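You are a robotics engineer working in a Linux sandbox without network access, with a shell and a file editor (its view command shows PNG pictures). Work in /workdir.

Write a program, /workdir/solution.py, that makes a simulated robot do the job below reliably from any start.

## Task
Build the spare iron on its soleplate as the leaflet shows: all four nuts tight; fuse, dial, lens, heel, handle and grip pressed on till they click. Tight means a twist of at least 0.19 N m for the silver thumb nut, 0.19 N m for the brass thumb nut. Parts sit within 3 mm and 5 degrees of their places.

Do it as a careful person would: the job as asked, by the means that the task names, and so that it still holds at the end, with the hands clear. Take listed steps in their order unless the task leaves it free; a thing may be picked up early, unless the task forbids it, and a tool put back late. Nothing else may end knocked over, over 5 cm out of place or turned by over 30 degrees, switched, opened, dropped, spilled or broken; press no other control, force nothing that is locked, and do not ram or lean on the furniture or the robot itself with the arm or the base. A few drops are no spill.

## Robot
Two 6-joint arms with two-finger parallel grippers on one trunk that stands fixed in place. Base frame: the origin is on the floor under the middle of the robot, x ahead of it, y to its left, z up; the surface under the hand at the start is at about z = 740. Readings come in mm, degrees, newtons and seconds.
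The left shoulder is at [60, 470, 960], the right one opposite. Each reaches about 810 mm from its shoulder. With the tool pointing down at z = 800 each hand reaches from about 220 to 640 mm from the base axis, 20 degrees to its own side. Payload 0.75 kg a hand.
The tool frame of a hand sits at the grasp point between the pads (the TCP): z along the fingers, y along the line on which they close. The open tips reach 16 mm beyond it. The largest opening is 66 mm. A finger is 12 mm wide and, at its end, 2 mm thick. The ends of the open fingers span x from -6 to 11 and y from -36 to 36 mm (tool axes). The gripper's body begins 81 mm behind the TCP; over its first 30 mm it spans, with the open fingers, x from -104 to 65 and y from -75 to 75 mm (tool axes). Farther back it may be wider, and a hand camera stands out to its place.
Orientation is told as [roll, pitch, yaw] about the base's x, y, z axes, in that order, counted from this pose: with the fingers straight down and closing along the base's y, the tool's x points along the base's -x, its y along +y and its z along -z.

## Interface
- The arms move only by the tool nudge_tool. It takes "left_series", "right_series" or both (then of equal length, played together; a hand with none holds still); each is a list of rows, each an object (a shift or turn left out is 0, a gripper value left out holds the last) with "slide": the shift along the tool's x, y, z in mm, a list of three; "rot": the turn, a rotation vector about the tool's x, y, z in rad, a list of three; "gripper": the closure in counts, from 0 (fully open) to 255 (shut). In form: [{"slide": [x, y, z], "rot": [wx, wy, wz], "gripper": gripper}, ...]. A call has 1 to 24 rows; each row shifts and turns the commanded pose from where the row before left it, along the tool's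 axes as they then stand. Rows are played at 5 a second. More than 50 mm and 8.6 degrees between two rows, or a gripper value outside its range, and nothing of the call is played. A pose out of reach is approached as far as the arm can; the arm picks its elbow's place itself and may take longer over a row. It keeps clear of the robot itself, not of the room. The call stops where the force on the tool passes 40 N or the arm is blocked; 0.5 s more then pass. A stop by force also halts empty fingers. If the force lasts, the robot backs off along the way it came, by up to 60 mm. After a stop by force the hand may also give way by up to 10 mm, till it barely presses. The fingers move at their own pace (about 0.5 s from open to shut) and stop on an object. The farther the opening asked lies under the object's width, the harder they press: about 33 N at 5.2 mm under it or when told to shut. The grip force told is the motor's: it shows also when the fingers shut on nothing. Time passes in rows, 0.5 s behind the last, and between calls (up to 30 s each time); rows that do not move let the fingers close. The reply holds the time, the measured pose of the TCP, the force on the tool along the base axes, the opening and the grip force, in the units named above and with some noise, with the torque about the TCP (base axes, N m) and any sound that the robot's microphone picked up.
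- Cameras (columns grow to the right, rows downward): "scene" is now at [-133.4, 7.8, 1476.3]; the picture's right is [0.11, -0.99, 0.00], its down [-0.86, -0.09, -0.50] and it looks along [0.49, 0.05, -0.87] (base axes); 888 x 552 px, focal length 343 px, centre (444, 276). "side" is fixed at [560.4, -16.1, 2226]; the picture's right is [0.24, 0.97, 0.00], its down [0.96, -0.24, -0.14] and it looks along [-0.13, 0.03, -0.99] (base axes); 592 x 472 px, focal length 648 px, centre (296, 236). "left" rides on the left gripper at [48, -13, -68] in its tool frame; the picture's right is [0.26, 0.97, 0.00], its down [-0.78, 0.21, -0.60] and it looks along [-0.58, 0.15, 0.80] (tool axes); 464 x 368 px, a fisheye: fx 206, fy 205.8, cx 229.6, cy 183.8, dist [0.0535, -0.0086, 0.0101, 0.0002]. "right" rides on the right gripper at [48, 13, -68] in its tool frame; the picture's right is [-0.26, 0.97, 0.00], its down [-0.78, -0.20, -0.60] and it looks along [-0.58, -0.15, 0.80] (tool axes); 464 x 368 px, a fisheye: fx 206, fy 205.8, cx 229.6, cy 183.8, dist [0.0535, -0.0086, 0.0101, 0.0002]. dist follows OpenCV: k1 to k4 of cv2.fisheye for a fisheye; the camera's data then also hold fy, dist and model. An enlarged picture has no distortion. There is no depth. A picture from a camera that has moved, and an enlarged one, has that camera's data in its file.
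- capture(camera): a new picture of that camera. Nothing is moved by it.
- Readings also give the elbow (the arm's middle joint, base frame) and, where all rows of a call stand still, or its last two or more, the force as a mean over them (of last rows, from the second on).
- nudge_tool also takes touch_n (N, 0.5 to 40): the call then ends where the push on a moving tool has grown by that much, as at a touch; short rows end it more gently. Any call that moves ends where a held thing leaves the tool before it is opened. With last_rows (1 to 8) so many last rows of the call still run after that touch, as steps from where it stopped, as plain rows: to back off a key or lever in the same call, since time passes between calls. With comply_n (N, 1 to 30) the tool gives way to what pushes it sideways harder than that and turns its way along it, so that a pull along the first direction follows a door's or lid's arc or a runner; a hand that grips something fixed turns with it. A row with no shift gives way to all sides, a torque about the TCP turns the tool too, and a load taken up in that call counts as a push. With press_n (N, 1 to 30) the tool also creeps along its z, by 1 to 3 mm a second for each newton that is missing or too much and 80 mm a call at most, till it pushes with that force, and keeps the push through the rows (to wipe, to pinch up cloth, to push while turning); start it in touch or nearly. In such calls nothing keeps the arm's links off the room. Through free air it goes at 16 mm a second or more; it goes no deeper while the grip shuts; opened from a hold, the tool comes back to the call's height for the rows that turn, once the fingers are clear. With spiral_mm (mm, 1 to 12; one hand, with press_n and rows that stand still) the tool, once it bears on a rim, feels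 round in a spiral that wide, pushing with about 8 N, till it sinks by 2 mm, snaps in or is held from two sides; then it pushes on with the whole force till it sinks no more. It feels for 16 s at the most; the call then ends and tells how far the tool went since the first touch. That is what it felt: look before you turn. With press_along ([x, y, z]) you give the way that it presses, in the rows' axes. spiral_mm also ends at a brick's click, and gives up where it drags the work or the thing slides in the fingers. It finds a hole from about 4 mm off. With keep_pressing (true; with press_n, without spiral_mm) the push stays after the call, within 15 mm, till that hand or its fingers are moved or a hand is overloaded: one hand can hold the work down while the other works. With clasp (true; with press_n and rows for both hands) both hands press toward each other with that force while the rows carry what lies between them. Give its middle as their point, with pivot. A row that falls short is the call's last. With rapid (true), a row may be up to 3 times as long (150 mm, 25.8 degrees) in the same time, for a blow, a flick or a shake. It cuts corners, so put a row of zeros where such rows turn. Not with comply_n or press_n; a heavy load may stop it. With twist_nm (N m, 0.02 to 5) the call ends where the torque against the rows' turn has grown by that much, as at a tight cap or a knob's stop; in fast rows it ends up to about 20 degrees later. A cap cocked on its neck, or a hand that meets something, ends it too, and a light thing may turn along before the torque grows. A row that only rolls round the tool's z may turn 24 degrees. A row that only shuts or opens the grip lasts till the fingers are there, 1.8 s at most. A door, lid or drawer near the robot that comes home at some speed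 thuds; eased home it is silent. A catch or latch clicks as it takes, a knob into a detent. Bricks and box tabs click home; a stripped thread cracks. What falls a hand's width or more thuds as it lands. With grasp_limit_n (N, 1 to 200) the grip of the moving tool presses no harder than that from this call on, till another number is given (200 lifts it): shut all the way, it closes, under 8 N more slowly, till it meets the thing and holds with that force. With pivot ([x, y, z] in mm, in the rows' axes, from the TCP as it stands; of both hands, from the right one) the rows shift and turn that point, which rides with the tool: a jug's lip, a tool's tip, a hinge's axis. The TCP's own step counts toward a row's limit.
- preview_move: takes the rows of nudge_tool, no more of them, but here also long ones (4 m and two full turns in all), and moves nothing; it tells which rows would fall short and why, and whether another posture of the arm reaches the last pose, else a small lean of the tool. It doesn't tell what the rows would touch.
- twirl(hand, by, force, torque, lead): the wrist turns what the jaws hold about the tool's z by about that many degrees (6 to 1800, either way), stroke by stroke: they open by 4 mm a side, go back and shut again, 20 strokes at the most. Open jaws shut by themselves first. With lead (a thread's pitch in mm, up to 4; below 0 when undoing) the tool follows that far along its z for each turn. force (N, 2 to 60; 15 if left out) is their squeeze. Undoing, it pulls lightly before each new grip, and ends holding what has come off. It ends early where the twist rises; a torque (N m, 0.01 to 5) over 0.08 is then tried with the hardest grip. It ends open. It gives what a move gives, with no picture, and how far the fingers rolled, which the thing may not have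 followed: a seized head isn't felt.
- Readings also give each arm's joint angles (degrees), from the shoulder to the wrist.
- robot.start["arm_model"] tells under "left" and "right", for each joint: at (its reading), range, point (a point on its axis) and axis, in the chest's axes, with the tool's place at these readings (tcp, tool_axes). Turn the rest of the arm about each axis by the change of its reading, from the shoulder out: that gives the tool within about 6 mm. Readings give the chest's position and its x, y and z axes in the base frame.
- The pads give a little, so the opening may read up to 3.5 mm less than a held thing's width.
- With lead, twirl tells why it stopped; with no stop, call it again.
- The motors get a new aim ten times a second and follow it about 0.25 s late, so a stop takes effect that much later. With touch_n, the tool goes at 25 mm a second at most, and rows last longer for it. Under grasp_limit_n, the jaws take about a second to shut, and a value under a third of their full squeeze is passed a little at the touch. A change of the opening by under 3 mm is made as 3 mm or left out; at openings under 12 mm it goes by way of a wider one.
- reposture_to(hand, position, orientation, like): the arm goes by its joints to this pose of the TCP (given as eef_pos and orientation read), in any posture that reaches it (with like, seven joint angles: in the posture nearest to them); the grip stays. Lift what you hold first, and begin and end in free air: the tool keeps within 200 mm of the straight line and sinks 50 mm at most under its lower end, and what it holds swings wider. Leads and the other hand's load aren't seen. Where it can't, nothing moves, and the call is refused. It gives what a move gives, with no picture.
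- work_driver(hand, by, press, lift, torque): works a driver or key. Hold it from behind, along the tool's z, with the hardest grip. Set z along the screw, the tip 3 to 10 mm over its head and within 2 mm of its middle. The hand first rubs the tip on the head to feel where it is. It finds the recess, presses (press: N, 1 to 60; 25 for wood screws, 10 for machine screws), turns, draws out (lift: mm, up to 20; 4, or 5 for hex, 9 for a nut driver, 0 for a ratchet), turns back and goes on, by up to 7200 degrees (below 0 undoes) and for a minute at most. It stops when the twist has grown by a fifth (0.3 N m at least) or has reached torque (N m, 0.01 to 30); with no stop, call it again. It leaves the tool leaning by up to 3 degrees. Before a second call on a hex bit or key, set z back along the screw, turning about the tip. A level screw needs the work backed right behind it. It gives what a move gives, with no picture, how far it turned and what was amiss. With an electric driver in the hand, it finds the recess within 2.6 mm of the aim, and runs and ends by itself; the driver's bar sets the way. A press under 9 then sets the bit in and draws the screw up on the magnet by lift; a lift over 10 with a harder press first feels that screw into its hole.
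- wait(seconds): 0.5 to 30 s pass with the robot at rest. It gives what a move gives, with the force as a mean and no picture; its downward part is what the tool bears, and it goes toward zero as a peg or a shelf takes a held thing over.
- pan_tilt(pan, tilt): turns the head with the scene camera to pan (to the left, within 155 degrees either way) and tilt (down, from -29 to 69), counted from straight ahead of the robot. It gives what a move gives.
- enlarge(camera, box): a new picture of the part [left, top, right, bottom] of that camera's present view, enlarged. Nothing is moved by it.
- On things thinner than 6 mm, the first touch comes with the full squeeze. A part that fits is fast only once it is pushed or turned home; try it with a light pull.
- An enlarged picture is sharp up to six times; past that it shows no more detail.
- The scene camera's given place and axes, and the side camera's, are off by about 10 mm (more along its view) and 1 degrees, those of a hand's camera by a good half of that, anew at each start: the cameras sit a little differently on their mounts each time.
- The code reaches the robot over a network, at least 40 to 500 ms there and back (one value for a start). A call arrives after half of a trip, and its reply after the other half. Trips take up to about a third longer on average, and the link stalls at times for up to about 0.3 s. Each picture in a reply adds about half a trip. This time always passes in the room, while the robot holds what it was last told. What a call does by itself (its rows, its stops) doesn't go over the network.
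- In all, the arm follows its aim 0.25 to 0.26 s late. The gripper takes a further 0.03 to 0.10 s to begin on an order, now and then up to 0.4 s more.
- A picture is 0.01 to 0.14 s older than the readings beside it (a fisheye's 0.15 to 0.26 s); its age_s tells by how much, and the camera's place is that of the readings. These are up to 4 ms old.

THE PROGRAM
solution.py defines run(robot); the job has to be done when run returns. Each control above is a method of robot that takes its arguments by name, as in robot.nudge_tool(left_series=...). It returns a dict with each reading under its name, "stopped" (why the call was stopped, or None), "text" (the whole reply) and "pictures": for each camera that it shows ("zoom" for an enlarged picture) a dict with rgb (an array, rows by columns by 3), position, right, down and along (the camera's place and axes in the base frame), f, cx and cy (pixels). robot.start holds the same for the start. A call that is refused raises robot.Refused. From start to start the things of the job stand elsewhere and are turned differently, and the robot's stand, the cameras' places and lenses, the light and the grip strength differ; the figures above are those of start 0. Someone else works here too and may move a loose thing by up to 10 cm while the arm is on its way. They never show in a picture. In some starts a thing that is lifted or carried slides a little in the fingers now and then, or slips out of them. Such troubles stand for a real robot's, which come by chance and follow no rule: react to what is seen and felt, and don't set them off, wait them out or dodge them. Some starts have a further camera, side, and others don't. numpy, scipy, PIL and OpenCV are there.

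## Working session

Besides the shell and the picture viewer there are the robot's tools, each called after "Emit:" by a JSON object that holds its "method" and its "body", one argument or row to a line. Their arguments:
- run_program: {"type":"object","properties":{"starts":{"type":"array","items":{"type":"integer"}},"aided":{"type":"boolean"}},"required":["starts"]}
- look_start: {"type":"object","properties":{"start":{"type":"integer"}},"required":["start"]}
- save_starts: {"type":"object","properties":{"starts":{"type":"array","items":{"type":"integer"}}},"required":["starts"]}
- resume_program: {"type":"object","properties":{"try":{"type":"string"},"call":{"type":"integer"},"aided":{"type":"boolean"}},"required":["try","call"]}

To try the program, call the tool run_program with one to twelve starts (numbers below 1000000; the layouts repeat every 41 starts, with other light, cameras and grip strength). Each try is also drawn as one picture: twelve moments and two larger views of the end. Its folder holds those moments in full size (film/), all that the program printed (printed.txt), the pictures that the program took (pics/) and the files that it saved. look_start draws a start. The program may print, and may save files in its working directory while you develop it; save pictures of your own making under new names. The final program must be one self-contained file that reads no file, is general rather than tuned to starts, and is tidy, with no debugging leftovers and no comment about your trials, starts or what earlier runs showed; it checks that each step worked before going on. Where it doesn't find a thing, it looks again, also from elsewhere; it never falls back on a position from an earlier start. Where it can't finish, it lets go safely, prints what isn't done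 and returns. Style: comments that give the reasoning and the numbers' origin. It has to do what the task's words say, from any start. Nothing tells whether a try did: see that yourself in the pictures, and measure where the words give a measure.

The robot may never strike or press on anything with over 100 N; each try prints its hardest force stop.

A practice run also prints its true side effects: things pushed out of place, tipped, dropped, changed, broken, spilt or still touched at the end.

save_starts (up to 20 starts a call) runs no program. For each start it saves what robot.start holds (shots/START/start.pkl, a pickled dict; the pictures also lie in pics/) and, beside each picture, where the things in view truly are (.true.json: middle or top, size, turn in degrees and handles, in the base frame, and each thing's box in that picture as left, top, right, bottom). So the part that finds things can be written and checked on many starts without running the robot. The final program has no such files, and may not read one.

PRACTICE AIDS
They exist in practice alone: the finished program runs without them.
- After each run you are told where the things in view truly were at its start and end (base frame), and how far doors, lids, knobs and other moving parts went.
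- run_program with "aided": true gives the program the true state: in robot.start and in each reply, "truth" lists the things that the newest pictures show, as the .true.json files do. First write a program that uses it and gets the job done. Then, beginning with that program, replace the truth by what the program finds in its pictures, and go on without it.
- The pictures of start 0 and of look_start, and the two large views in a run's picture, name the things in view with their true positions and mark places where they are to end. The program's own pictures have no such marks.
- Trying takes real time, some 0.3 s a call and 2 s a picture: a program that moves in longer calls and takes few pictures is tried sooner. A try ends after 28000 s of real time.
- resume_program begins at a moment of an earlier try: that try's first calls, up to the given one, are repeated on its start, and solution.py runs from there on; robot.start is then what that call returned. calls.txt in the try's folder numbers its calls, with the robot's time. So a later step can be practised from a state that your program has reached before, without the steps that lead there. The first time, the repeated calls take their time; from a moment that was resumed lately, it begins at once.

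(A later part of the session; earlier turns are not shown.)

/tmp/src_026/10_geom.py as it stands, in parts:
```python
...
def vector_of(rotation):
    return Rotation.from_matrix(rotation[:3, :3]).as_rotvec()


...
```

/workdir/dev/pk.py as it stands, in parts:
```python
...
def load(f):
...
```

View /workdir/pics/a2.png

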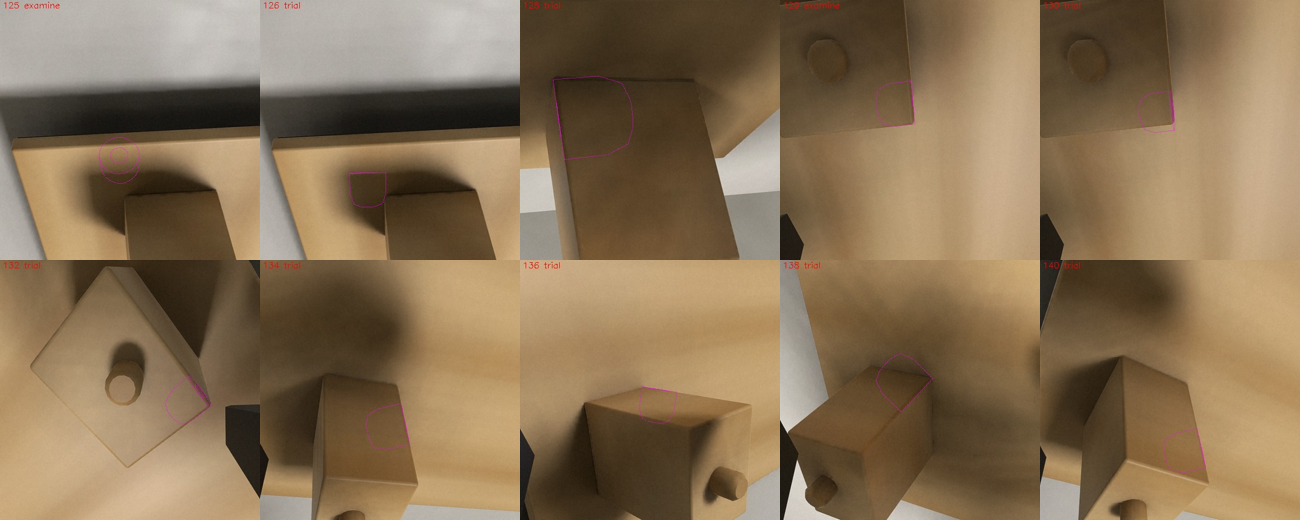

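```bash
cd /workdir; export OMP_NUM_THREADS=1; grep -v -E " (sight|hoist0|draw|neighbour|lookout|width) " runs/028_start47/notes.txt | sed -n '/STEP heel/,/STEP lens/p' | cut -c1-260; cat dev/pk.py; python3 - <<'EOF'
import pickle,cv2,numpy as np
ims=[]
for n in('s003','s004','s006'):
    d=pickle.load(open('/workdir/runs/028_start47/pk/%s.pkl'%n,'rb')); im=cv2.imdecode(d['views'][0]['png'],1)[...,::-1]
    ims.append(im[300:1000,1500:2000])
cv2.imwrite('/workdir/pics/a3.png',np.hstack(ims))
EOF
```

```text
#997 t1462 l STEP heel 
#997 t1462 l route heel 6.1 1 0 [ -61.  -164.6   26.6]
#1002 t1474 r examine heel [113] sup 0.65 n508 step [ 0.6  1.6 -1.8] [-0.1  0.6  0.5]
#1011 t1483 r grasp heel -2.1 [ 0.3 -0.3 -2.1] 58.0 [-4.6 51.7 75.4 60.3 73.2 57.2]
#1021 t1503 r hoist  5.0 [ 1.8 -2.  -9.6] 513.1 526.0 None
#1036 t1517 r TROUBLE heel the heel does not come up
#1045 t0 - search s004 handle 0.71/0.61 at [ 252. -158.   37.] up [ 0. -0.  1.] dial 0.76/0.51 at [426. -50.  15.] up [-0.   0.1  1. ] lens 0.38/0.46 at [456. 108.  14.] up [-0.9  0.  -0.5]
#1045 t0 - survey  ['lens', 'handle', 'dial'] [] [1.5 1.1] [ 8.  -0.7]
#1045 t0 - route heel 6.1 1 0 [ -61.  -164.6   26.6]
#1049 t1539 r examine heel [114] sup 0.66 n548 step [-1.2 -2.2  3.8] [ 0.2 -1.4  1.6]
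#1059 t1549 r grasp heel -0.4 [ 0.8  1.5 -0.4] 58.0 [-4.2 50.  73.8 56.5 74.1 60.5]
#1062 t1553 r hoist  5.0 [ 0.7 -2.1 -8. ] 517.5 526.0 None
#1076 t1567 r TROUBLE heel the heel does not come up
#1085 t0 - search s005 lens 0.40/0.28 at [458. 112.  14.] up [-0.9  0.  -0.5]
#1085 t0 - survey  ['lens'] [] [1.5 1.1] [10.5 -4.3]
#1085 t0 - route heel 7.0 1 44 [227.4 -62.2  16.9]
#1089 t1590 r examine heel [115] sup 0.74 n490 step [-3.9  0.1  1.8] [ 1.7 -0.4  1.3]
#1095 t1598 r grasp heel -0.6 [0.2 0.1 0.8] 28.6 [18.2 43.6 62.8 -1.8 73.6 18.2]
#1097 t1600 r hoist  0.0 [ 0.7 -1.1 -3.2] 538.5 536.6 None
#1098 t1600 r hold heel [116] sup 0.64 n220 step [-0.5 -1.   4.9] [-1.4  0.   0.2]
#1103 t1609 r hold heel [117] sup 0.62 n437 step [-0.2 -0.1  0. ] [ 0.1  0.2 -0.4]
#1111 t1619 r route heel 2.0 0 42 False
#1117 t1633 l examine heel [118] sup 0.65 n468 step [-1.9 -1.3  1.3] [-0.5 -2.5  0.2]
#1123 t1642 l grasp heel 0.1 [0.5 0.2 0.7] 14.6 [-68.2  53.4  73.8  97.8  22.4 -21.2]
#1126 t1646 l hoist  4.0 [-0.8 -0.6 -3.8] 515.1 672.1 None
#1127 t1646 l hold heel [119] sup 0.56 n248 step [-0.1  0.8 -0.1] [ 0.3 -0.2  0.3]
#1131 t1652 l hold heel [120] sup 0.69 n494 step [ 0.2  0.1 -0.3] [-0.1 -0.4 -0. ]
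#1136 t1657 l hold heel [121] sup 0.70 n493 step [0. 0. 0.] [-0.  -0.1 -0.2]
#1136 t1657 l guide heel [122] sup 0.57 n371 step [-0.5 -0.6  0.1] [ 0.  -0.  -0.4]
#1147 t1667 l entry heel 0.3 9.0 [-0.1  0.6  0.3] 0.0
#1147 t1667 l seat heel 0.3 0.0 [-0.1  0.6  0.3]
#1154 t1673 l examine heel [123] sup 0.69 n514 step [-0.2  0.   0. ] [-0.2 -3.3 -0.1]
#1154 t1673 l check heel 0.9 0.3 3.4 False
#1166 t1687 l push  12 [0.8 0.9 0.3] [ 6.6  7.  10. ] None False
#1167 t1688 l push  20 [1.  0.8 0.1] [ 3.5  5.2 11. ] None False
#1168 t1688 l push  28 [ 1.   0.8 -0.8] [-1.1 -2.5 14.1] None True
#1173 t1692 l examine heel [124] sup 0.73 n468 step [ 0.2 -0.7 -0.5] [-0.3  3.2  3. ]
#1173 t1692 l check heel 0.6 -0.3 2.7 True
#1173 t1692 l STEP lens 
import sys; sys.path.insert(0,'/workdir/dev')
from dv import *
import dv
dv.note=lambda *a: None
TRUE={'element':'brown heating element','insulator':'white insulating plate','pressure plate':'black pressure plate','spacer':'white spacer','thermostat':'blue thermostat','terminal block':'white terminal block','skirt':'teal skirt','hood':'cream hood','silver nut':'silver thumb nut','fuse':'red fuse','brass nut':'brass thumb nut','dial':'heat dial','lens':'orange lamp lens'}
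def unpack(e):
    T=e['T']; pic=dict(rgb=cv2.imdecode(e['png'],cv2.IMREAD_UNCHANGED),right=T[:3,0],down=T[:3,1],along=T[:3,2],position=T[:3,3],f=e['f'][0],fy=e['f'][1],cx=e['centre'][0]+.5,cy=e['centre'][1]+.5)
    if e['dist'] is not None: pic.update(dist=e['dist'],model='fisheye')
    v=View(pic,e['gains']); v.q=e.get('q')
    if 'seen' in e: v.seen=e['seen']
    return v
class D: pass
def load(f):
    if not f.endswith('.pkl'): r,n=f.split(':'); f='/workdir/runs/%s/pk/%s.pkl'%(r,n.zfill(3))
    k=pickle.load(open(f,'rb')); d=D(); d.__dict__.update(k); d.f=f
    d.views=[unpack(e) for e in k['views']]
    sc=d.scene=Scene(None); sc.boards=k['boards']; sc.leaflet=k['leaflet']; sc.map_heights()
    d.part=None
    for name,T,fitted in k['parts']:
        p=Part(KINDS[name],T,sc.ground,np.array([0,-500,800.])); p.fitted=fitted; sc.parts.append(p)
        if name==k.get('name_') and np.allclose(T,k['prior']): d.part=p; p.doubt=k['doubt']
    sc.map_heights()
    d.blinds=None if k['tool'] is None else (fingers(k['width']),k['tool'])
    d.true=None
    if d.part is not None:
        d.screens=[d.blinds,*sc.screens(d.part),(SOLE,np.eye(4))]
        c=[t for t in k['truth'] if t['name']==TRUE.get(d.name_)]
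        if c:
            t=min(c,key=lambda t:np.linalg.norm(apply(d.base,t['centre'])-d.part.middle())); d.true=apply(d.base,t['centre']); d.tilt=t['tilt']; d.yaw=t['yaw']+math.degrees(math.atan2(d.base[1,0],d.base[0,0]))
    return d
def dumps(run='027',name=None,tag=None):
    for nf in sorted(glob.glob('/workdir/runs/%s_start*/notes.txt'%run)):
        for l in open(nf):
            w=l.split()
            if len(w)>4 and w[3] in('hold','examine') and '[' in l:
                nm=l.split(w[3]+' ',1)[1].split(' [')[0]; n=int(l.split('[')[1].split(']')[0])
                if (name is None or nm==name) and (tag is None or w[3]==tag): yield nf.split('/')[-2]+':%d'%n
def tilt(T): return math.degrees(angle_between(T[:3,2],UP))
def show(d,T,shape=None,scale=1,text='',k=0):
    v=d.views[k]; img=cv2.resize(bright(v.rgb),None,fx=scale,fy=scale,interpolation=cv2.INTER_CUBIC)
    img=draw(v,[(shape or d.part.shape,T)],[d.blinds],scale,img); cv2.putText(img,text,(4,14),0,.5,(255,0,0),1); return img
```

View /workdir/pics/a3.png

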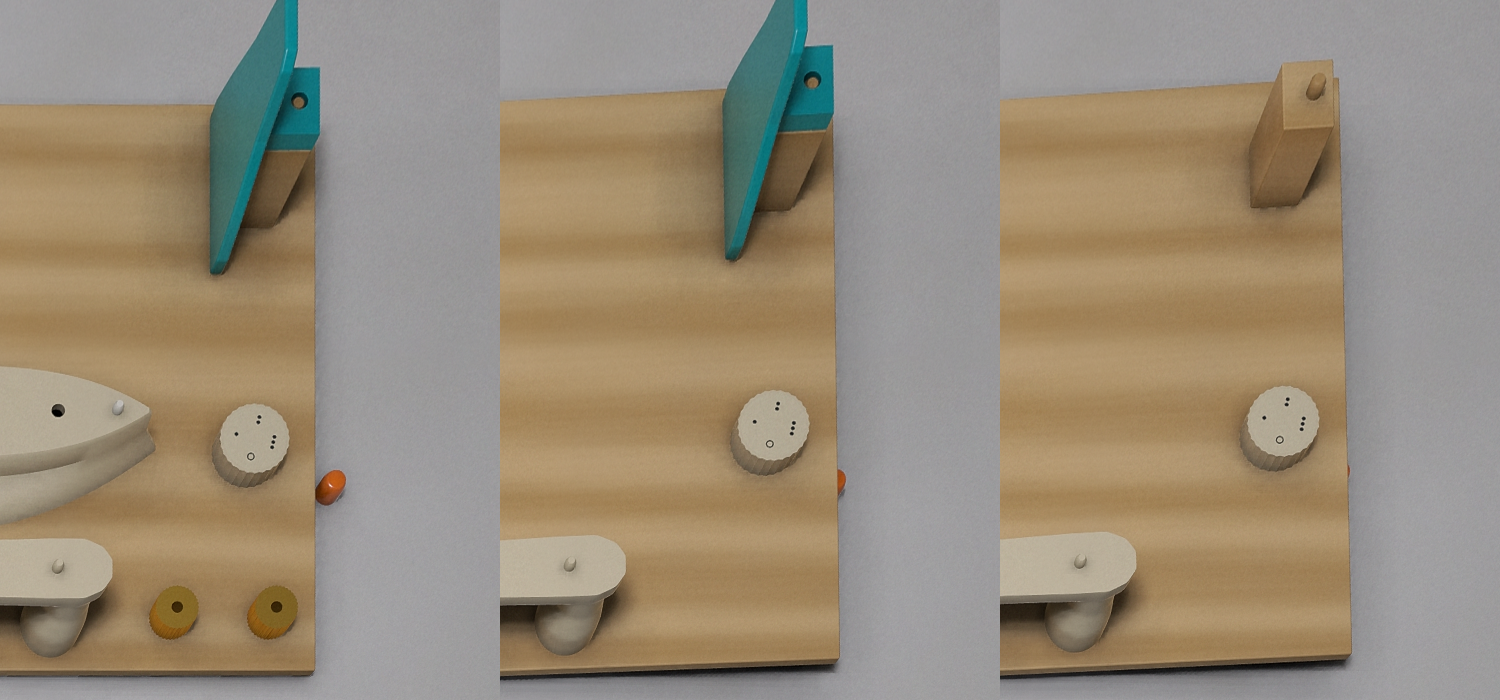

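```bash
cd /workdir; for d in runs/026_start* runs/027_start* runs/028_start*; do if grep -q "STEP heel" $d/notes.txt; then echo "== $d"; sed -n '/STEP heel/,/STEP lens/p' $d/notes.txt | grep -E " (route|grasp|draw|hoist|TROUBLE|seat|check) " | awk '{ if($4=="route") printf("\n R %s g%s c%s %s|",$7,$8,$6,($9=="False"?"":"via")); else if($4=="draw") printf(" d%s", $NF); else if($4=="hoist") printf(" H%s", $5); else if($4=="TROUBLE") {printf(" T:"); for(i=6;i<=11;i++) printf("%s ",$i)} else if($4=="check") printf(" c%s/%s/%s%s",$6,$7,$8,($9=="True"?"!":"")); else if($4=="seat") printf(" s%s",$6)}' | head -14; echo; fi; done 2>&1 | cut -c1-200 | grep -v '^$'
```

```text
== runs/026_start11
 R  g c via|
 R  g c via| T:no hand can get at the 
 R  g c via|
 R  g c via| T:no hand can get at the 
 R  g c via|
 R  g c via| T:no hand can get at the 
 R  g c via|
 R  g c via| T:no hand can get at the 
 R  g c via|
 R  g c via| T:no hand can get at the 
 R  g c via|
 R  g c via| T:no hand can get at the 
 R  g c via|
== runs/026_start19
 R 1 g44 c8.7 via| H0.0
 R 0 g49 c2.2 | H0.0 s0.6 c1.3/1.0/3.4 c0.7/0.1/3.8!
== runs/026_start24
 R 1 g46 c8.1 via| d0.8] d3.2] d4.2] d9.1] H0.0
 R 0 g47 c2.7 | H0.0 s1.0 c3.3/1.6/1.7 c1.4/0.1/3.5!
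== runs/026_start30
 R 1 g44 c7.3 via| d0.5] d3.4] d6.4] d9.8] H0.0
 R 0 g49 c2.3 | T:something is in the way of 
 R 0 g49 c3.8 | T:something is in the way of 
 R 0 g49 c5.3 | T:something is in the way of 
 R 0 g49 c6.8 | T:something is in the way of 
 R 0 g49 c8.3 | T:something is in the way of 
 R 0 g49 c9.8 | T:something is in the way of 
 R 1 g42 c11.0 via| H0.0
 R 0 g43 c3.3 | H0.0 s0.8 c0.5/0.7/1.4 c1.0/-0.1/1.7!
== runs/026_start33
 R 1 g46 c8.3 via| d] d4.2] d6.7] d8.3] H0.0
 R 0 g47 c3.0 | H2.7 s1.7 c1.4/-0.3/1.1 c1.2/-0.1/2.4!
== runs/026_start37
 R 1 g46 c8.4 via| d2.6] d3.6] d5.3] d8.5] H0.0
 R 0 g47 c3.0 | H0.0 s0.5 c1.3/0.1/1.7 c1.0/-0.2/3.0!
== runs/026_start5
 R 1 g44 c7.4 via| d1.7] d3.6] d5.8] d9.9] H0.0
 R 0 g44 c2.4 | H4.2 T:the heel has slid in the  H0.0
 R 0 g78 c14.1 via| H0.0
 R 0 g44 c2.0 | H0.0 s0.2 c1.6/1.5/1.9 c1.7/-0.1/0.2!
== runs/026_start7
 R  g c via|
 R  g c via| T:no hand can get at the 
 R  g c via|
 R  g c via| T:no hand can get at the 
 R  g c via|
 R  g c via| T:no hand can get at the 
 R  g c via|
 R  g c via| T:no hand can get at the 
 R  g c via|
 R  g c via| T:no hand can get at the 
 R  g c via|
 R  g c via| T:no hand can get at the 
 R  g c via|
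== runs/026_start9
 R 1 g46 c8.0 via| d0.9] d1.6] d4.1] d10.6] H0.0
 R 0 g47 c2.7 | H0.0 s0.6 c0.4/0.0/1.5 c2.9/-0.9/1.0!
== runs/027_start19
 R 1 g44 c8.7 via| H3.5 T:the part slipped out of the 
 R  g c via|
 R  g c via| T:no hand can get at the 
 R 0 g48 c2.0 | T:the heel is not where it 
 R 1 g46 c8.4 via| T:the heel is not where it 
 R 1 g57 c2.4 | T:the heel is not where it 
 R 1 g46 c8.5 via| T:the heel is not where it 
 R 1 g80 c14.5 via| T:the heel is not where it 
 R 1 g42 c8.3 via|
 R  g c via| T:no hand can get at the 
 R 1 g3 c1.2 | T:the heel is not where it 
 R 1 g42 c8.2 via|
 R  g c via| T:no hand can get at the 
== runs/027_start3
 R 1 g84 c14.9 via| H0.0 T:the part slipped out of the 
 R 0 g43 c2.0 | H0.0 s1.2 c1.8/1.3/1.5 c1.9/-0.2/0.7!
== runs/027_start30
 R 1 g44 c7.3 via| d3.7] d4.5] d7.8] d9.4] H0.0 T:the part slipped out of the 
 R 0 g51 c2.4 | T:something is in the way of 
 R 0 g47 c4.3 | H0.0 s0.3 c1.8/1.5/2.7 c1.2/-0.1/3.7!
== runs/027_start7
 R  g c via|
 R  g c via| T:no hand can get at the 
 R  g c via|
 R  g c via| T:no hand can get at the 
 R  g c via|
 R  g c via| T:no hand can get at the 
 R  g c via|
 R  g c via| T:no hand can get at the 
 R  g c via|
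 R  g c via| T:no hand can get at the 
 R 1 g38 c10.9 via| d2.6] d3.6] d4.1] d5.2] H3.9 T:the heel has slid in the  H3.0
 R 1 g78 c14.1 via| H0.0
 R 0 g45 c2.0 | H4.4 s0.7 c1.0/1.7/3.6 c0.9/-0.0/1.5!
== runs/028_start42
 R 1 g44 c7.0 via| d0.8] d3.4] d4.4] d9.6] H0.0
 R 0 g42 c2.0 | H3.1 s0.2 c0.7/0.2/2.9 c0.5/-0.1/1.3!
== runs/028_start45
 R 1 g47 c7.0 via| d0.7] d2.8] d6.7] d7.3] H0.0
 R 0 g45 c2.0 | H0.0 s0.9 c2.6/0.7/1.6 c3.0/0.3/2.5!
== runs/028_start47
 R 1 g0 c6.1 via| d0.1] d0.2] d0.6] d1.4] H5.0 T:the heel does not come up 
 R 1 g0 c6.1 via| H5.0 T:the heel does not come up 
 R 1 g44 c7.0 via| H0.0
 R 0 g42 c2.0 | H4.0 s0.3 c0.9/0.3/3.4 c0.6/-0.3/2.7!
== runs/028_start49
 R 1 g6 c0.7 | d-0.1] d0.9] d3.3] d5.6] H5.0 s0.2 c2.0/0.9/1.4 c1.1/-0.6/1.7!
== runs/028_start51
 R 1 g14 c8.8 via| d2.8] d2.3] d3.3] d3.2] H5.0 T:the heel does not come up 
 R 1 g44 c9.9 via| d0.4] d2.6] d7.2] d9.8] H5.0
 R 0 g47 c2.1 | H3.7 s0.8 c2.5/1.5/2.3 c2.3/-0.0/0.6!
== runs/028_start53
 R 1 g89 c16.5 via| H4.0
 R 0 g44 c2.0 | H0.0 s-0.2 c1.1/-0.5/1.7 c1.2/0.4/1.2!
== runs/028_start55
 R 1 g46 c7.7 via| d] d] d4.7] d8.2] H0.0
 R 0 g47 c2.5 | H4.0 s-0.1 c0.6/0.7/3.7 c0.7/-1.0/5.0 c0.5/0.5/4.6 c0.5/0.5/4.4 c0.7/0.7/4.1 c2.0/2.1/5.2
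 R 0 g48 c1.3 | d1.6] d3.1] d4.2] d7.7] H3.0 s-0.1 c0.5/-0.4/4.0 c0.4/0.7/4.8 c0.5/0.7/4.8 c0.4/0.9/4.7 c0.8/0.6/4.8 c2.5/2.3/5.8
 R 0 g52 c2.2 | d] d1.7] d3.8] d] H2.7 s1.0 c0.2/1.3/4.0 c0.4/1.2/4.6 c0.7/1.0/4.8 c0.2/1.0/4.8 c0.6/0.9/4.9 c2.0/2.3/5.9
 R 0 g48 c3.3 | d1.9] d2.4] d4.4] d8.5] H0.0 s-0.0 c0.6/-0.1/4.2 c1.1/-0.3/2.2!
== runs/028_start56
 R 1 g49 c7.3 via| d2.6] d3.4] d] d10.6] H0.0
 R 0 g47 c2.0 | H0.0 s0.2 c2.0/1.0/2.8 c2.4/-0.0/1.0!
== runs/028_start57
 R 1 g89 c18.0 via|
 R 1 g87 c17.6 via| H5.0 T:the heel has slid in the  H5.0
 R 1 g89 c19.2 via|
 R 1 g88 c18.3 via| H3.6
 R 0 g45 c2.0 | H0.0 s-0.2 c0.4/1.1/3.2 c0.3/-0.3/2.9!
== runs/028_start58
 R 1 g0 c6.4 via| d-0.1] d-0.1] d0.4] d0.7] H5.0 T:the heel does not come up 
 R 1 g2 c6.4 via| d-0.1] d-0.3] d1.4] d3.2] H5.0 T:the heel does not come up 
 R 1 g46 c7.0 via| d] d] d6.2] d8.4] H3.7
 R 0 g46 c2.0 | H0.0 s0.1 c1.5/-0.6/3.1 c0.8/-1.5/1.4!
== runs/028_start59
 R 1 g46 c7.1 via| d] d3.5] d3.7] d6.7] H5.0
 R 0 g46 c2.1 | H0.0 s0.8 c1.2/0.4/2.8 c0.9/1.4/3.1 c0.7/1.4/3.2 c0.5/0.2/0.5!
== runs/028_start61
 R 1 g46 c7.3 via| d1.5] d2.6] d3.5] d7.7] H0.0
 R 0 g45 c2.1 | H0.0 s0.2 c1.8/0.7/3.2 c2.7/-1.6/2.7!
```

```bash
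cd /workdir; sed -n '1,/^KINDS/p' src/55_grasps.py | head -135; grep -n -A3 '"heel"' src/25_parts.py; grep -n "HEEL_POST" src/20_models.py
```

```text
# ---------------------------------------------------------------------------------------------------------------------
# How parts are held, and by which arm. The jig lies at the limit of the arms' reach, so the hands have to lean, and
# a part that no single hold takes from where it lies to where it belongs is set down and taken anew on the way.
# ---------------------------------------------------------------------------------------------------------------------

HOVER = 45.0  # how far above a part the hand looks at it
PLAY, LEAST_PLAY = 8.0, 4.0  # how much wider than a part the fingers pass it: as a rule, and where room is short


class Grasp:
    """A tool pose in a part's axes, the part's width there, a cost, and how much higher it may be taken if need be.
    The fingers come straight down, but where one has to get under the part they slide the last so many mm lengthwise."""

    def __init__(self, T, width, cost, slack, slide=0.0):
        self.T, self.width, self.cost, self.slack, self.slide = T, width, cost, slack, slide


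def pinches(at, width, floor, heading=0, cost=0.0, slack=3.0, depth=4.0, leans=(0, 10, 20, 27, 34, 41, 48, 55), slide=0.0):
    """Grasps about a point that lean either way along a heading (degrees) and close across it. The fingertips go past
    the point by depth, or till their lower corner (5 mm from their middle) is at the floor."""
    grasps = []
    for lean in sorted({way * rad(lean) for lean in leans for way in (1, -1)}):
        past = min(depth, (at[2] - floor - 5 * abs(math.sin(lean))) / max(math.cos(lean), 0.1))
        grasps += [Grasp(pointing(at, rad(heading), lean, roll) @ shift(0, 0, past), width, cost, slack, slide)
                   for roll in (0, math.pi)]
    return grasps


def plate_pinches(floor, slack, places=((-12, 0), (-28, 0.3), (-45, 1.2), (3, 0.8))):
    """Grasps across a plate at places along it, each with a cost. Its sides are parallel behind its middle (x = -10),
    and taper ahead of it."""
    return [grasp for x, cost in places
            for grasp in pinches((x, 0, 3), np.interp(x, (-28, -12, 3), (56.5, 55.8, 54)), floor, cost=cost, slack=slack, depth=7)]


def wall_pinches():
    """The skirt is too wide for the hand, and is taken by its wall: at either side, or at the rear. Its long sides do
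    not show how far along them the fingers are, so the camera has to be on the side of the nearer end."""
    sides = [grasp for x, y, slope, end, cost in ((-35, 48.9, -1.5, -1, 0.1), (-50, 49.1, 0.5, -1, 0), (-75, 48, 4, -1, 0.8),
                                                  (10, 44.3, -12, 1, 0.3), (28, 39.7, -17, 1, 0.2))
             for way in (1, -1) for grasp in pinches((x, way * y, 17), 5.2, 9, way * slope, cost, depth=8)
             if grasp.T[0, 0] * end > 0]
    for grasp in sides:
        grasp.cost += 3 * max(-grasp.T[2, 0], 0) ** 2  # from underneath, the camera only grazes the wall
    return sides + pinches((-98.2, 0, 17), 5.2, 9, 90, 1.5, depth=8)


def hood_pinches():
    """The hood is taken by its ridge. A camera that is low beside it sees little but the hood's end."""
    grasps = [grasp for x, width, cost in ((-22, 56, 0), (-45, 57, 0.6), (-5, 55.5, 0.4))
              for grasp in pinches((x, 0, 22), width, 15, cost=cost, depth=6)]
    for grasp in grasps:
        grasp.cost += 3 * max(-grasp.T[2, 0], 0) ** 2
    return grasps


class Kind:
    """A kind of part.

    Its twins are the turns that leave it the same, its doubles those that leave its outline much the same, and its
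    rests are the ways it can lie. A small part has a body (its sizes along x, y and z, the last negative if it can't be
    taken by its ends) by which it can be held however it lies. Its weight (N) counts only where it makes the arm sag.
    """

    def __init__(self, name, grasps, turns=1, either_end=False, rests=(), body=None, doubles=(), weight=0.0):
        self.name, self.shape, self.grasps, self.round = name, SHAPES[name], grasps, turns > 2
        self.spots, self.weight, self.heavy = SPOTS.get(name, ()), weight, weight > 5
        self.doubles = [turn(np.radians(double), self.shape.middle) for double in doubles]
        ends = [np.eye(4)] + [turn((0, math.pi, 0), self.shape.middle)] * either_end
        self.twins = np.array([rot_z(2 * math.pi * k / turns) @ end for k in range(turns) for end in ends])
        self.rests = [shift(0, 0, -apply(R, self.shape.points)[:, 2].min()) @ R for R in (np.eye(4), *rests)]
        self.leeway = []  # turns out of a rest from which it falls back into that rest
        for rest, axis in itertools.product(self.rests[1:] if body else (), range(3)):
            if abs(rest[2, axis]) < 0.1 and body[axis] > 0:
                heading = math.degrees(math.atan2(rest[1, axis], rest[0, axis])) + 90
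                self.take_lying(rest, (0, 0, abs(body[2]) / 2), body[axis], heading)

    def take_lying(self, rest, at, width, heading, cost=1.0):
        """Adds grasps about a point of the part for when it lies in one of its rests."""
        self.grasps += [Grasp(inv(rest) @ grasp.T, width, cost, 2.0)
                        for grasp in pinches(apply(rest, at), width, 1.5, heading, depth=2)]


def on_side(axis, degrees=90):
    return turn(rad(degrees) * np.eye(3)[axis])


KINDS = {kind.name: kind for kind in (
51:    "heel": (prism(mirrored([(-47.5, 45.1), (-35.2, 46.7), (15.5, 27.3), (43.3, 20.8), (49.6, 14.7)]), 20, 26.6)
52-             .moved(rot_y(rad(-90))) + box(-20, 11, -18, 18, 0, 9) + rims(4.5, 9, (0, 0))
53-             + rims(4.5, 0, (0, 0), facing=-1)).painted(TEAL),
54-    "lens": (lathe([(7, 0), (7, 8), (5.6, 11.9), (3.2, 13)], n=20, crease=50) + rims(3, 0, (0, 0), facing=-1)).painted(ORANGE),
45:HEEL_POST = np.array([419.2, 89.4, 56.2])
46:PEGS = peg(2.7, 8, 16, -250.5, -35) + peg(2.7, 8, 16, -190.5, -35), peg(3.5, 56.2, 63, *HEEL_POST[:2])
```

```bash
cd /workdir; export OMP_NUM_THREADS=1; sed -n '/^KINDS/,/^def releases/p' src/55_grasps.py | head -48; sed -n 36,48p src/20_models.py; cat > dev/hl.py <<'EOF'
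from pk import *
import re
for nf in sorted(glob.glob('/workdir/runs/028_start*/notes.txt')):
    run=nf.split('/')[-2]; out=[]; cur=None; last=None
    for l in open(nf):
        w=l.split()
        if len(w)<5: continue
        if w[3]=='STEP': cur=w[4]
        if cur!=sys.argv[1]: continue
        if w[3] in('examine','hold'): last=int(l.split('[')[1].split(']')[0])
        if w[3]=='seat':
            k=pickle.load(open('/workdir/runs/%s/pk/%03d.pkl'%(run,last),'rb')); out.append('| held %s z%s'%(np.degrees(vector_of(k['found'])).round(1),k['tool'][:3,2].round(1)))
        if w[3]=='check':
            k=pickle.load(open('/workdir/runs/%s/pk/%03d.pkl'%(run,last),'rb')); t=[x for x in k['truth'] if 'heel' in x['name']]
            out.append('%s%s%s'%(np.degrees(vector_of(k['found'])).round(1),'!'*(w[-1]=='True'),(t[0]['yaw'],t[0]['tilt']) if t else ''))
    print(run[4:],*out)
EOF
cd dev; python3 hl.py heel
```

```text
KINDS = {kind.name: kind for kind in (
    # The thin plates lie on rails, which lets the fingertips reach below them.
    Kind("element", plate_pinches(-2.5, 3.4)),
    Kind("insulator", plate_pinches(-2.5, 3.4)),
    # The pressure plate swings in the fingers unless they are near its middle: on its sides, or on its pocket's rim.
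    Kind("pressure plate", plate_pinches(1.0, 3.0, ((-11, 0), (-18, 0.7), (-4, 0.7))) + pinches((-10, 0, 11), 33, 8.6, 90, 1.5, 0.7)
         + pinches((-10, 0, 11), 38.6, 8.6, 0, 1.5, 0.7), weight=7.2),
    Kind("silver nut", pinches((0, 0, 5.5), 24.7, 1.5), 24, True, [on_side(1)], (24.7, 24.7, 11)),
    # Only 6 mm lie between the terminal block's place and the plates, so across its width it is best held high up.
    Kind("terminal block", pinches((0, 0, 7), 48, 2, cost=0.2) + pinches((0, 0, 10), 18, 7.5, 90, 0.6, 1.5), 2,
         rests=[on_side(1), on_side(0)], body=(18, 48, -14), doubles=[(0, 0, 0), (0, 180, 0)]),
    # The thermostat's lowest 5.6 mm go into its pocket.
    Kind("thermostat", pinches((0, 0, 11.5), 31.8, 7, slack=2.0) + pinches((0, 0, 11.5), 25.6, 7, 90, slack=2.0), 2,
         rests=[on_side(1), on_side(0)], body=(25.6, 31.8, -15.8)),
    Kind("spacer", pinches((0, 0, 8.5), 16, 3, depth=2.5), 24, True, [on_side(1)], (16, 16, 17)),
    Kind("fuse", pinches((0, 0, 7), 23.7, 2, depth=2) + pinches((0, 0, 7), 13.7, 2, 90, depth=2), 2,
         rests=[on_side(1), on_side(0), on_side(1, 180)], body=(13.7, 23.7, 13.8),
         doubles=[(0, angle, 0) for angle in (0, 90, 180, 270)]),
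    Kind("skirt", wall_pinches()),
    Kind("hood", hood_pinches(), weight=1.5),
    Kind("brass nut", pinches((0, 0, 5.5), 24.7, 1.5), 24, True, [on_side(1)], (24.7, 24.7, 11)),
    # The heel is taken by its lug, by the top of its plate, or by the plate's edges.
    Kind("heel", pinches((-1, 0, 5), 36, 1.2) + pinches((-23.3, 0, 40), 6.6, 25, 90, 1.0, depth=7, slide=25)
         + pinches((-23.3, 0, 32), 53, -20, 0, 9, depth=9, leans=range(72, 140, 8)),
         rests=[on_side(1, 56.9), on_side(1, -90)]),
    Kind("lens", pinches((0, 0, 5.5), 14, 1.2, slack=2.0, depth=1.5), 24, rests=[on_side(1), on_side(1, 130), on_side(1, 180)],
         body=(14, 14, 13), doubles=[(0, 0, 0), (0, 180, 0)]),
    Kind("dial", [grasp for heading in range(0, 180, 15) for grasp in pinches((0, 0, 6), 39.4, 1.5, heading)],
         doubles=[(0, 0, angle) for angle in range(0, 360, 4)]),
    # The handle is taken by its bar or, once it has toppled, by a leg.
    Kind("handle", [grasp for x, cost in ((-12, 0), (-27, 0.3)) for grasp in pinches((x, 0, 46.4), 33.2, 38, cost=cost, depth=7)]
         + [grasp for x, cost in zip(STUDS, (1, 1.5))
            for grasp in pinches((x, 0, 8), 36.8, 1.5, 90, cost, leans=(62, 70, 80, 92, 104, 116, 128, 140, 152), slide=36)],
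         rests=[on_side(0, angle) for angle in (92, -92, 160, -160)]),
    Kind("grip", [grasp for x, width, cost in ((-23, 33.4, 0), (-45, 34, 0.8), (0, 33, 0.8)) for grasp in pinches(
        (x, 0, 4), width, -1.0, cost=cost, slack=2.0, depth=6)], rests=[on_side(1, 180)], doubles=[(0, 0, 0), (180, 0, 0)]))}
# Between its faces, the terminal block can be taken only beside its pins.
for end in (-17, 17):
    KINDS["terminal block"].take_lying(KINDS["terminal block"].rests[1], (0, end, 7), 14, 90, 2.5)
# The heel can't stand. Set down on its lower edge, it leans over onto its lug, 57 degrees from upright.
del KINDS["heel"].rests[0]
KINDS["heel"].leeway = [turn((0, -rad(angle), 0), np.array([-20, 0, -47.5])) for angle in (15, 30, 45)]
# The handle falls back onto its legs from up to 33 degrees. A grip that lies on its back is turned end over end.
KINDS["handle"].leeway = [turn((rad(angle), 0, 0), np.array([0, -18.7 * np.sign(angle), 0])) for angle in (12, -12, 20, -20)]
KINDS["grip"].take_lying(KINDS["grip"].rests[1], (-23, 0, 3), 33.4, 0)
KINDS["grip"].leeway = [turn((0, rad(angle), 0), np.array([BAR[-(angle > 0), 0], 0, 0])) for angle in (66, -66, 74, -74)]


        + lathe(STUD, STUDS[0], 0, 12) + lathe(STUD, STUDS[1], 0, 12)
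        + lathe(PIN, -82, -18, 8) + lathe(PIN, -82, 18, 8)).painted(STEEL)
BOARDS = (box(-455.4, -156.1, -184.9, 144.8, 0.7, 7.65).painted(WOOD), box(154.3, 453.6, -184.9, 144.8, 0.7, 7.65).painted(WOOD))
STAND = JIG + SOLE
BENCH = STAND + BOARDS[0] + BOARDS[1]
# What stands on the boards: rails for the grip and the plates, and the heel's post; pegs for the spacers and the heel.
RAILS = [box(x - 4, x + 4, y - half, y + half, 8, 16) for x in (-390.7, -325.3)
         for y, half in ((-155.5, 16), (-78.5, 23.5), (9, 23.5), (96, 23.5))]
RACKS = sum(RAILS[1:], RAILS[0]).painted(WOOD), box(403.5, 429.5, 72, 107, 8, 56.2).painted(WOOD)
HEEL_POST = np.array([419.2, 89.4, 56.2])
PEGS = peg(2.7, 8, 16, -250.5, -35) + peg(2.7, 8, 16, -190.5, -35), peg(3.5, 56.2, 63, *HEEL_POST[:2])
TABLE = (-600, 600, -232, 313)
# Behind the table's free part stand trays of cloths, and between them an A3 leaflet leans back by 30 degrees.
start42 | held [ 0.1  0.1 -0.2] z[-0.  -0.2 -1. ] [ 0.8 -2.6 -1.1] [ 0.1  0.  -1.3]!
start45 | held [ 0.  -0.2 -0. ] z[ 0. -0. -1.] [-0.2 -1.3 -0.8] [-0.4  1.2  2.2]!
start47 | held [ 0.1 -0.1 -0.4] z[ 0.  -0.2 -1. ] [-0.1 -3.4 -0.3] [-0.3 -0.2  2.7]!
start49 | held [ 0.1 -0.3  0.6] z[-0.6  0.  -0.8] [-0.3 -1.4  0.3] [-0.3  0.7  1.5]!
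start51 | held [0.7 0.2 0.1] z[-0.   0.2 -1. ] [ 0.2 -2.3  0.1] [-0.4 -0.1 -0.4]!
start53 | held [-0.3 -0.1 -0.4] z[ 0.  0. -1.] [-0.  -1.7 -0.4] [-0.7 -0.   0.9]!
start55 | held [ 0.3 -0.2  0.1] z[ 0.   0.2 -1. ] [-0.4 -3.5 -1.2] [ 1.7 -4.4 -1.6] [ 1.6 -4.1 -1.3] [ 0.5 -4.2 -1.2] [ 0.9 -3.9 -0.9] [ 1.2 -5.  -0.7] | held [-0.1  0.3 -0.3] z[ 0.   0.3 -0.9] [-0.2 -3.8 -1.1] [ 1.9 -4.2 -1.3] [ 2.  -4.1 -1.4] [ 2.  -4.  -1.4] [ 2.6 -3.9 -1.2] [ 2.7 -5.1 -0.5] | held [ 0.2 -0.5  0.5] z[ 0.   0.6 -0.8] [-0.2 -3.7 -1.4] [ 1.8 -4.1 -1.2] [ 2.6 -3.9 -0.9] [ 2.2 -4.  -1.3] [ 2.8 -3.9 -1.1] [ 2.8 -5.1 -0.7] | held [ 0.2 -0.2 -0.1] z[ 0.   0.4 -0.9] [-1.  -4.  -0.8] [-0.6  0.1 -2.1]!
start56 | held [ 0.2 -0.3 -0.5] z[ 0.   0.2 -1. ] [ 0.6 -2.8  0.1] [ 0.  -0.2  1. ]!
start57 | held [0.3 0.9 0.2] z[ 0.  0. -1.] [-1.2 -2.9  0.1] [-0.1 -0.1  2.9]!
start58 | held [-0.4  0.1 -0.1] z[ 0.   0.2 -1. ] [ 1.3 -2.7 -0.5] [-0.2  0.   1.4]!
start59 | held [-0.5  0.  -0.2] z[ 0.   0.2 -1. ] [-0.1 -2.8 -0.2] [-0.8 -3.   0.1] [-1.  -3.   0.1] [-0.4 -0.2  0.2]!
start61 | held [-0.5 -0.   0. ] z[ 0. -0. -1.] [-0.  -3.2  0.1] [-0.1  0.   2.7]!
```

```bash
cd /workdir; export OMP_NUM_THREADS=1; sed -n '/STEP heel/,/STEP lens/p' runs/028_start55/notes.txt | grep -E " (push|check|seat|examine|guide|sight) " | cut -c1-130 | sed -n '8,60p'; echo; sed -n '/STEP heel/,/STEP lens/p' runs/028_start55/notes.txt | grep -E " (push|check|seat|examine|guide) " | cut -c1-130 | tail -12;  sed -n '/STEP heel/,/STEP lens/p' runs/028_start59/notes.txt | grep -E " (push|check|seat) " | cut -c1-130
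```

```text
#1110 t2078 l guide heel [124] sup 0.68 n252 step [-0.7  0.2 -0.2] [-0.   0.   0.4]
#1121 t2092 l seat heel -0.1 0.0 [-0.2  0.1 -0.1]
#1128 t2099 l sight  0.6 338 [0.3 0.1 0.2] [ 0.1  0.  -0.1] 0.9
#1128 t2099 l examine heel [125] sup 0.68 n491 step [1.4 0.4 0.8] [-0.1 -3.3 -1.5]
#1128 t2099 l check heel 0.6 0.7 3.7 False
#1132 t2108 l sight  0.6 193 [-0.1  1.7 -0.3] [ 0.1  0.  -0.1] 1.4
#1141 t2119 l push  12 [1.3 0.2 1. ] [5.6 5.5 8.4] None False
#1142 t2120 l push  20 [0.8 0.  1.2] [ 9.4  9.8 13.8] None False
#1143 t2121 l push  28 [ 0.6 -0.4  1.2] [ 5.3  5.5 14.9] None False
#1144 t2122 l push  36 [ 0.5 -0.4  1.1] [ 9.3 11.  18.6] None False
#1145 t2123 l push  44 [ 0.5 -0.5  1.1] [-1.3 -1.4 19.8] None False
#1146 t2124 l push  52 [ 0.6 -0.5  1. ] [10.5 12.3 27.2] None False
#1147 t2126 l push  60 [ 0.5 -0.5  0.9] [12.7 14.  34.6] None False
#1152 t2131 l sight  0.5 411 [-0.   0.4  0.8] [ 0.2 -0.   0. ] 0.9
#1152 t2131 l examine heel [126] sup 0.70 n300 step [-0.1  1.  -1.7] [ 2.1 -0.9 -0.4]
#1152 t2131 l check heel 0.7 -1.0 5.0 False
#1156 t2136 l sight  0.6 224 [0.1 0.7 0.1] [ 0.1 -0.  -0. ] 0.3
#1163 t2146 l push  12 [0.8 0.7 0.9] [ 8.3 10.1 10. ] None False
#1164 t2146 l push  20 [0.5 0.3 0.8] [ 1.1  1.8 11.6] None False
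#1165 t2148 l push  28 [0.5 0.1 0.8] [ 4.   3.6 14.1] None False
#1166 t2149 l push  36 [ 0.3 -0.1  0.9] [ 2.   1.1 15.2] None False
#1167 t2150 l push  44 [ 0.1 -0.4  0.8] [-0.4 -1.5 17.5] None False
#1168 t2151 l push  52 [ 0.2 -0.6  0.9] [ 6.3  8.4 23.5] None False
#1169 t2152 l push  60 [ 0.1 -0.6  0.8] [12.7 15.3 31.4] None False
#1170 t2153 l push  68 [ 0.1 -0.6  0.7] [10.5 11.9 34. ] None False
#1175 t2158 l sight  0.5 296 [-0.3 -0.5 -0.1] [ 0.  -0.   0.2] 1.2
#1175 t2158 l examine heel [127] sup 0.66 n556 step [ 0.  -0.2  1.6] [-0.1  0.2  0.3]
#1175 t2158 l check heel 0.5 0.5 4.6 False
#1179 t2162 l sight  0.6 187 [0.2 0.8 0. ] [ 0.  -0.  -0.2] 1.0
#1186 t2171 l push  12 [0.7 0.4 1.4] [-1.3 -1.6  7.1] None False
#1187 t2172 l push  20 [0.7 0.1 1.1] [ 9.7  9.9 15.4] None False
#1188 t2174 l push  28 [0.5 0.1 1.2] [ 5.9  7.  16.2] None False
#1189 t2175 l push  36 [ 0.5 -0.   1.1] [ 4.3  5.5 18.9] None False
#1190 t2176 l push  44 [ 0.4 -0.2  1. ] [-1.1 -1.  19.1] None False
#1191 t2177 l push  52 [ 0.3 -0.   0.8] [ 2.2  2.4 23.7] None False
#1192 t2178 l push  60 [ 0.2 -0.1  0.6] [11.9 14.7 34.5] None False
#1197 t2182 l sight  0.5 302 [-0.1 -1.  -0. ] [ 0.  -0.   0.2] 1.9
#1197 t2182 l examine heel [128] sup 0.66 n556 step [-0.1 -0.3 -0.1] [-1.1 -0.   0.1]
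#1197 t2182 l check heel 0.5 0.5 4.4 False
#1201 t2187 l sight  0.6 222 [-0.2  0.8 -0.1] [-0.  -0.   0.1] 0.4
#1201 t2187 l examine heel [129] sup 0.69 n522 step [-0.1  0.4  0.2] [0.4 0.2 0.3]
#1201 t2187 l check heel 0.7 0.7 4.1 False
#1205 t2194 l sight  0.6 309 [1.  1.5 0.5] [ 0.2 -0.1 -0.4] 3.3
#1205 t2194 l examine heel [130] sup 0.76 n403 step [-0.6 -2.   1.5] [ 0.3 -1.1  0.2]
#1205 t2194 l check heel 2.0 2.1 5.2 False
#1209 t2199 l sight  0.5 321 [-0.1 -1.1  1.4] [ 0.1 -0.1  0.1] 2.7
#1209 t2199 l examine heel [131] sup 0.67 n557 step [ 0.9  1.8 -2.1] [-0.3  0.9 -0.4]
#1227 t2228 l sight  0.6 214 [-0.6  0.6  0.5] [ 0.  -0.1  0.2] 1.0
#1232 t2233 l sight  0.6 221 [ 0.8 -0.  -0.1] [-0.  -0.1  0.1] 0.6
#1232 t2233 l guide heel [135] sup 0.58 n338 step [-0.2  0.2 -0.1] [-0.1 -0.   0.2]
#1238 t2242 l seat heel -0.1 0.0 [ 0.5  0.9 -0.1]
#1245 t2248 l sight  0.5 295 [0.2 0.1 0.6] [ 0.1 -0.1 -0. ] 0.4
#1245 t2248 l examine heel [136] sup 0.64 n560 step [-0.7 -0.3 -0.3] [-0.3 -3.7 -1.2]

#1496 t2570 l examine heel [159] sup 0.65 n558 step [-0.2  0.  -0.1] [-1.1 -3.8 -1.1]
#1496 t2570 l check heel 0.6 -0.1 4.2 False
#1507 t2584 l push  12 [1.  0.1 0.9] [3.6 2.4 9.3] None False
#1508 t2585 l push  20 [ 0.9 -0.   0.9] [0.3 0.  9.7] None False
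#1509 t2586 l push  28 [ 0.8 -0.4  0.8] [-1.8 -2.  11.8] None False
#1510 t2588 l push  36 [ 0.7 -0.4  0.6] [ 9.3  9.1 20.5] None False
#1511 t2588 l push  44 [ 0.7 -0.4  0.6] [ 7.9 10.1 23.4] None False
#1512 t2590 l push  52 [ 0.7 -0.3  0.5] [ 9.7 11.6 29.8] None False
#1513 t2591 l push  60 [ 0.7 -0.3  0.5] [ 7.1  8.7 30.4] None False
#1515 t2593 l push  68 [ 4.  -3.5  1.4] [-1.6 -3.3 -2. ] stopped in row 1 (left hand): the force on the tool passed its limit at 4
#1520 t2598 l examine heel [160] sup 0.68 n555 step [-0.5 -1.2 -0.2] [ 0.5  4.  -1.3]
#1520 t2598 l check heel 1.1 -0.3 2.2 True
#1131 t2121 l seat heel 0.8 0.0 [0.6 0.7 0.8]
#1138 t2128 l check heel 1.2 0.4 2.8 False
#1148 t2145 l push  12 [ 0.7  0.4 -0.6] [ 8.  12.4 13.3] None False
#1149 t2146 l push  20 [ 0.7  0.5 -0.6] [-0.5  0.  14. ] None False
#1150 t2147 l push  28 [ 0.7  0.6 -0.5] [ -7.8 -13.   14.1] None False
#1151 t2148 l push  36 [ 0.7  0.7 -0.6] [ 5.4  7.5 23.3] None False
#1152 t2149 l push  44 [ 0.7  0.7 -0.5] [-5.9 -8.8 21.1] None False
#1153 t2150 l push  52 [ 0.7  0.7 -0.5] [-2.8 -5.6 24.3] None False
#1154 t2151 l push  60 [ 0.6  0.9 -0.5] [-5.1 -6.3 27.9] None False
#1155 t2152 l push  68 [ 0.7  1.2 -0.4] [-10.  -12.6  33.3] None False
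#1160 t2157 l check heel 0.9 1.4 3.1 False
#1174 t2174 l push  12 [0.1 0.6 0.3] [ -6.4 -10.7   3.9] None False
#1175 t2175 l push  20 [0.  0.4 0.2] [4.  6.3 9.9] None False
#1176 t2176 l push  28 [ 0.8  0.7 -0.6] [-1.4 -2.  15. ] None False
#1177 t2177 l push  36 [ 0.8  0.6 -0.5] [ 1.5  3.5 17.9] None False
#1178 t2178 l push  44 [ 0.8  0.7 -0.6] [ -6.  -10.5  20.4] None False
#1179 t2179 l push  52 [ 0.7  0.7 -0.6] [ 0.8  0.9 26. ] None False
#1180 t2180 l push  60 [ 0.7  0.8 -0.7] [ 1.2  1.4 30.5] None False
#1181 t2181 l push  68 [ 0.7  0.9 -0.6] [ -8.2 -12.5  31.7] None False
#1186 t2186 l check heel 0.7 1.4 3.2 False
#1198 t2200 l push  12 [ 0.8  1.  -0.3] [ 8.3 10.8 10. ] None False
#1199 t2201 l push  20 [ 1.1  1.1 -0.3] [ -7.6 -10.4   8.5] None False
#1200 t2202 l push  28 [ 1.3  1.3 -0.4] [ -7.6 -11.1  12.2] None False
#1201 t2204 l push  36 [ 1.2  1.4 -0.6] [ 0.2 -0.1 20.3] None False
#1202 t2205 l push  44 [ 1.2  1.5 -0.5] [-1.2 -1.7 24.2] None False
#1203 t2206 l push  52 [ 1.1  1.5 -0.5] [ 0.8  2.4 28. ] None False
#1204 t2207 l push  60 [ 1.1  1.6 -0.6] [-0.3 -1.  29.8] None True
#1209 t2211 l check heel 0.5 0.2 0.5 True
```

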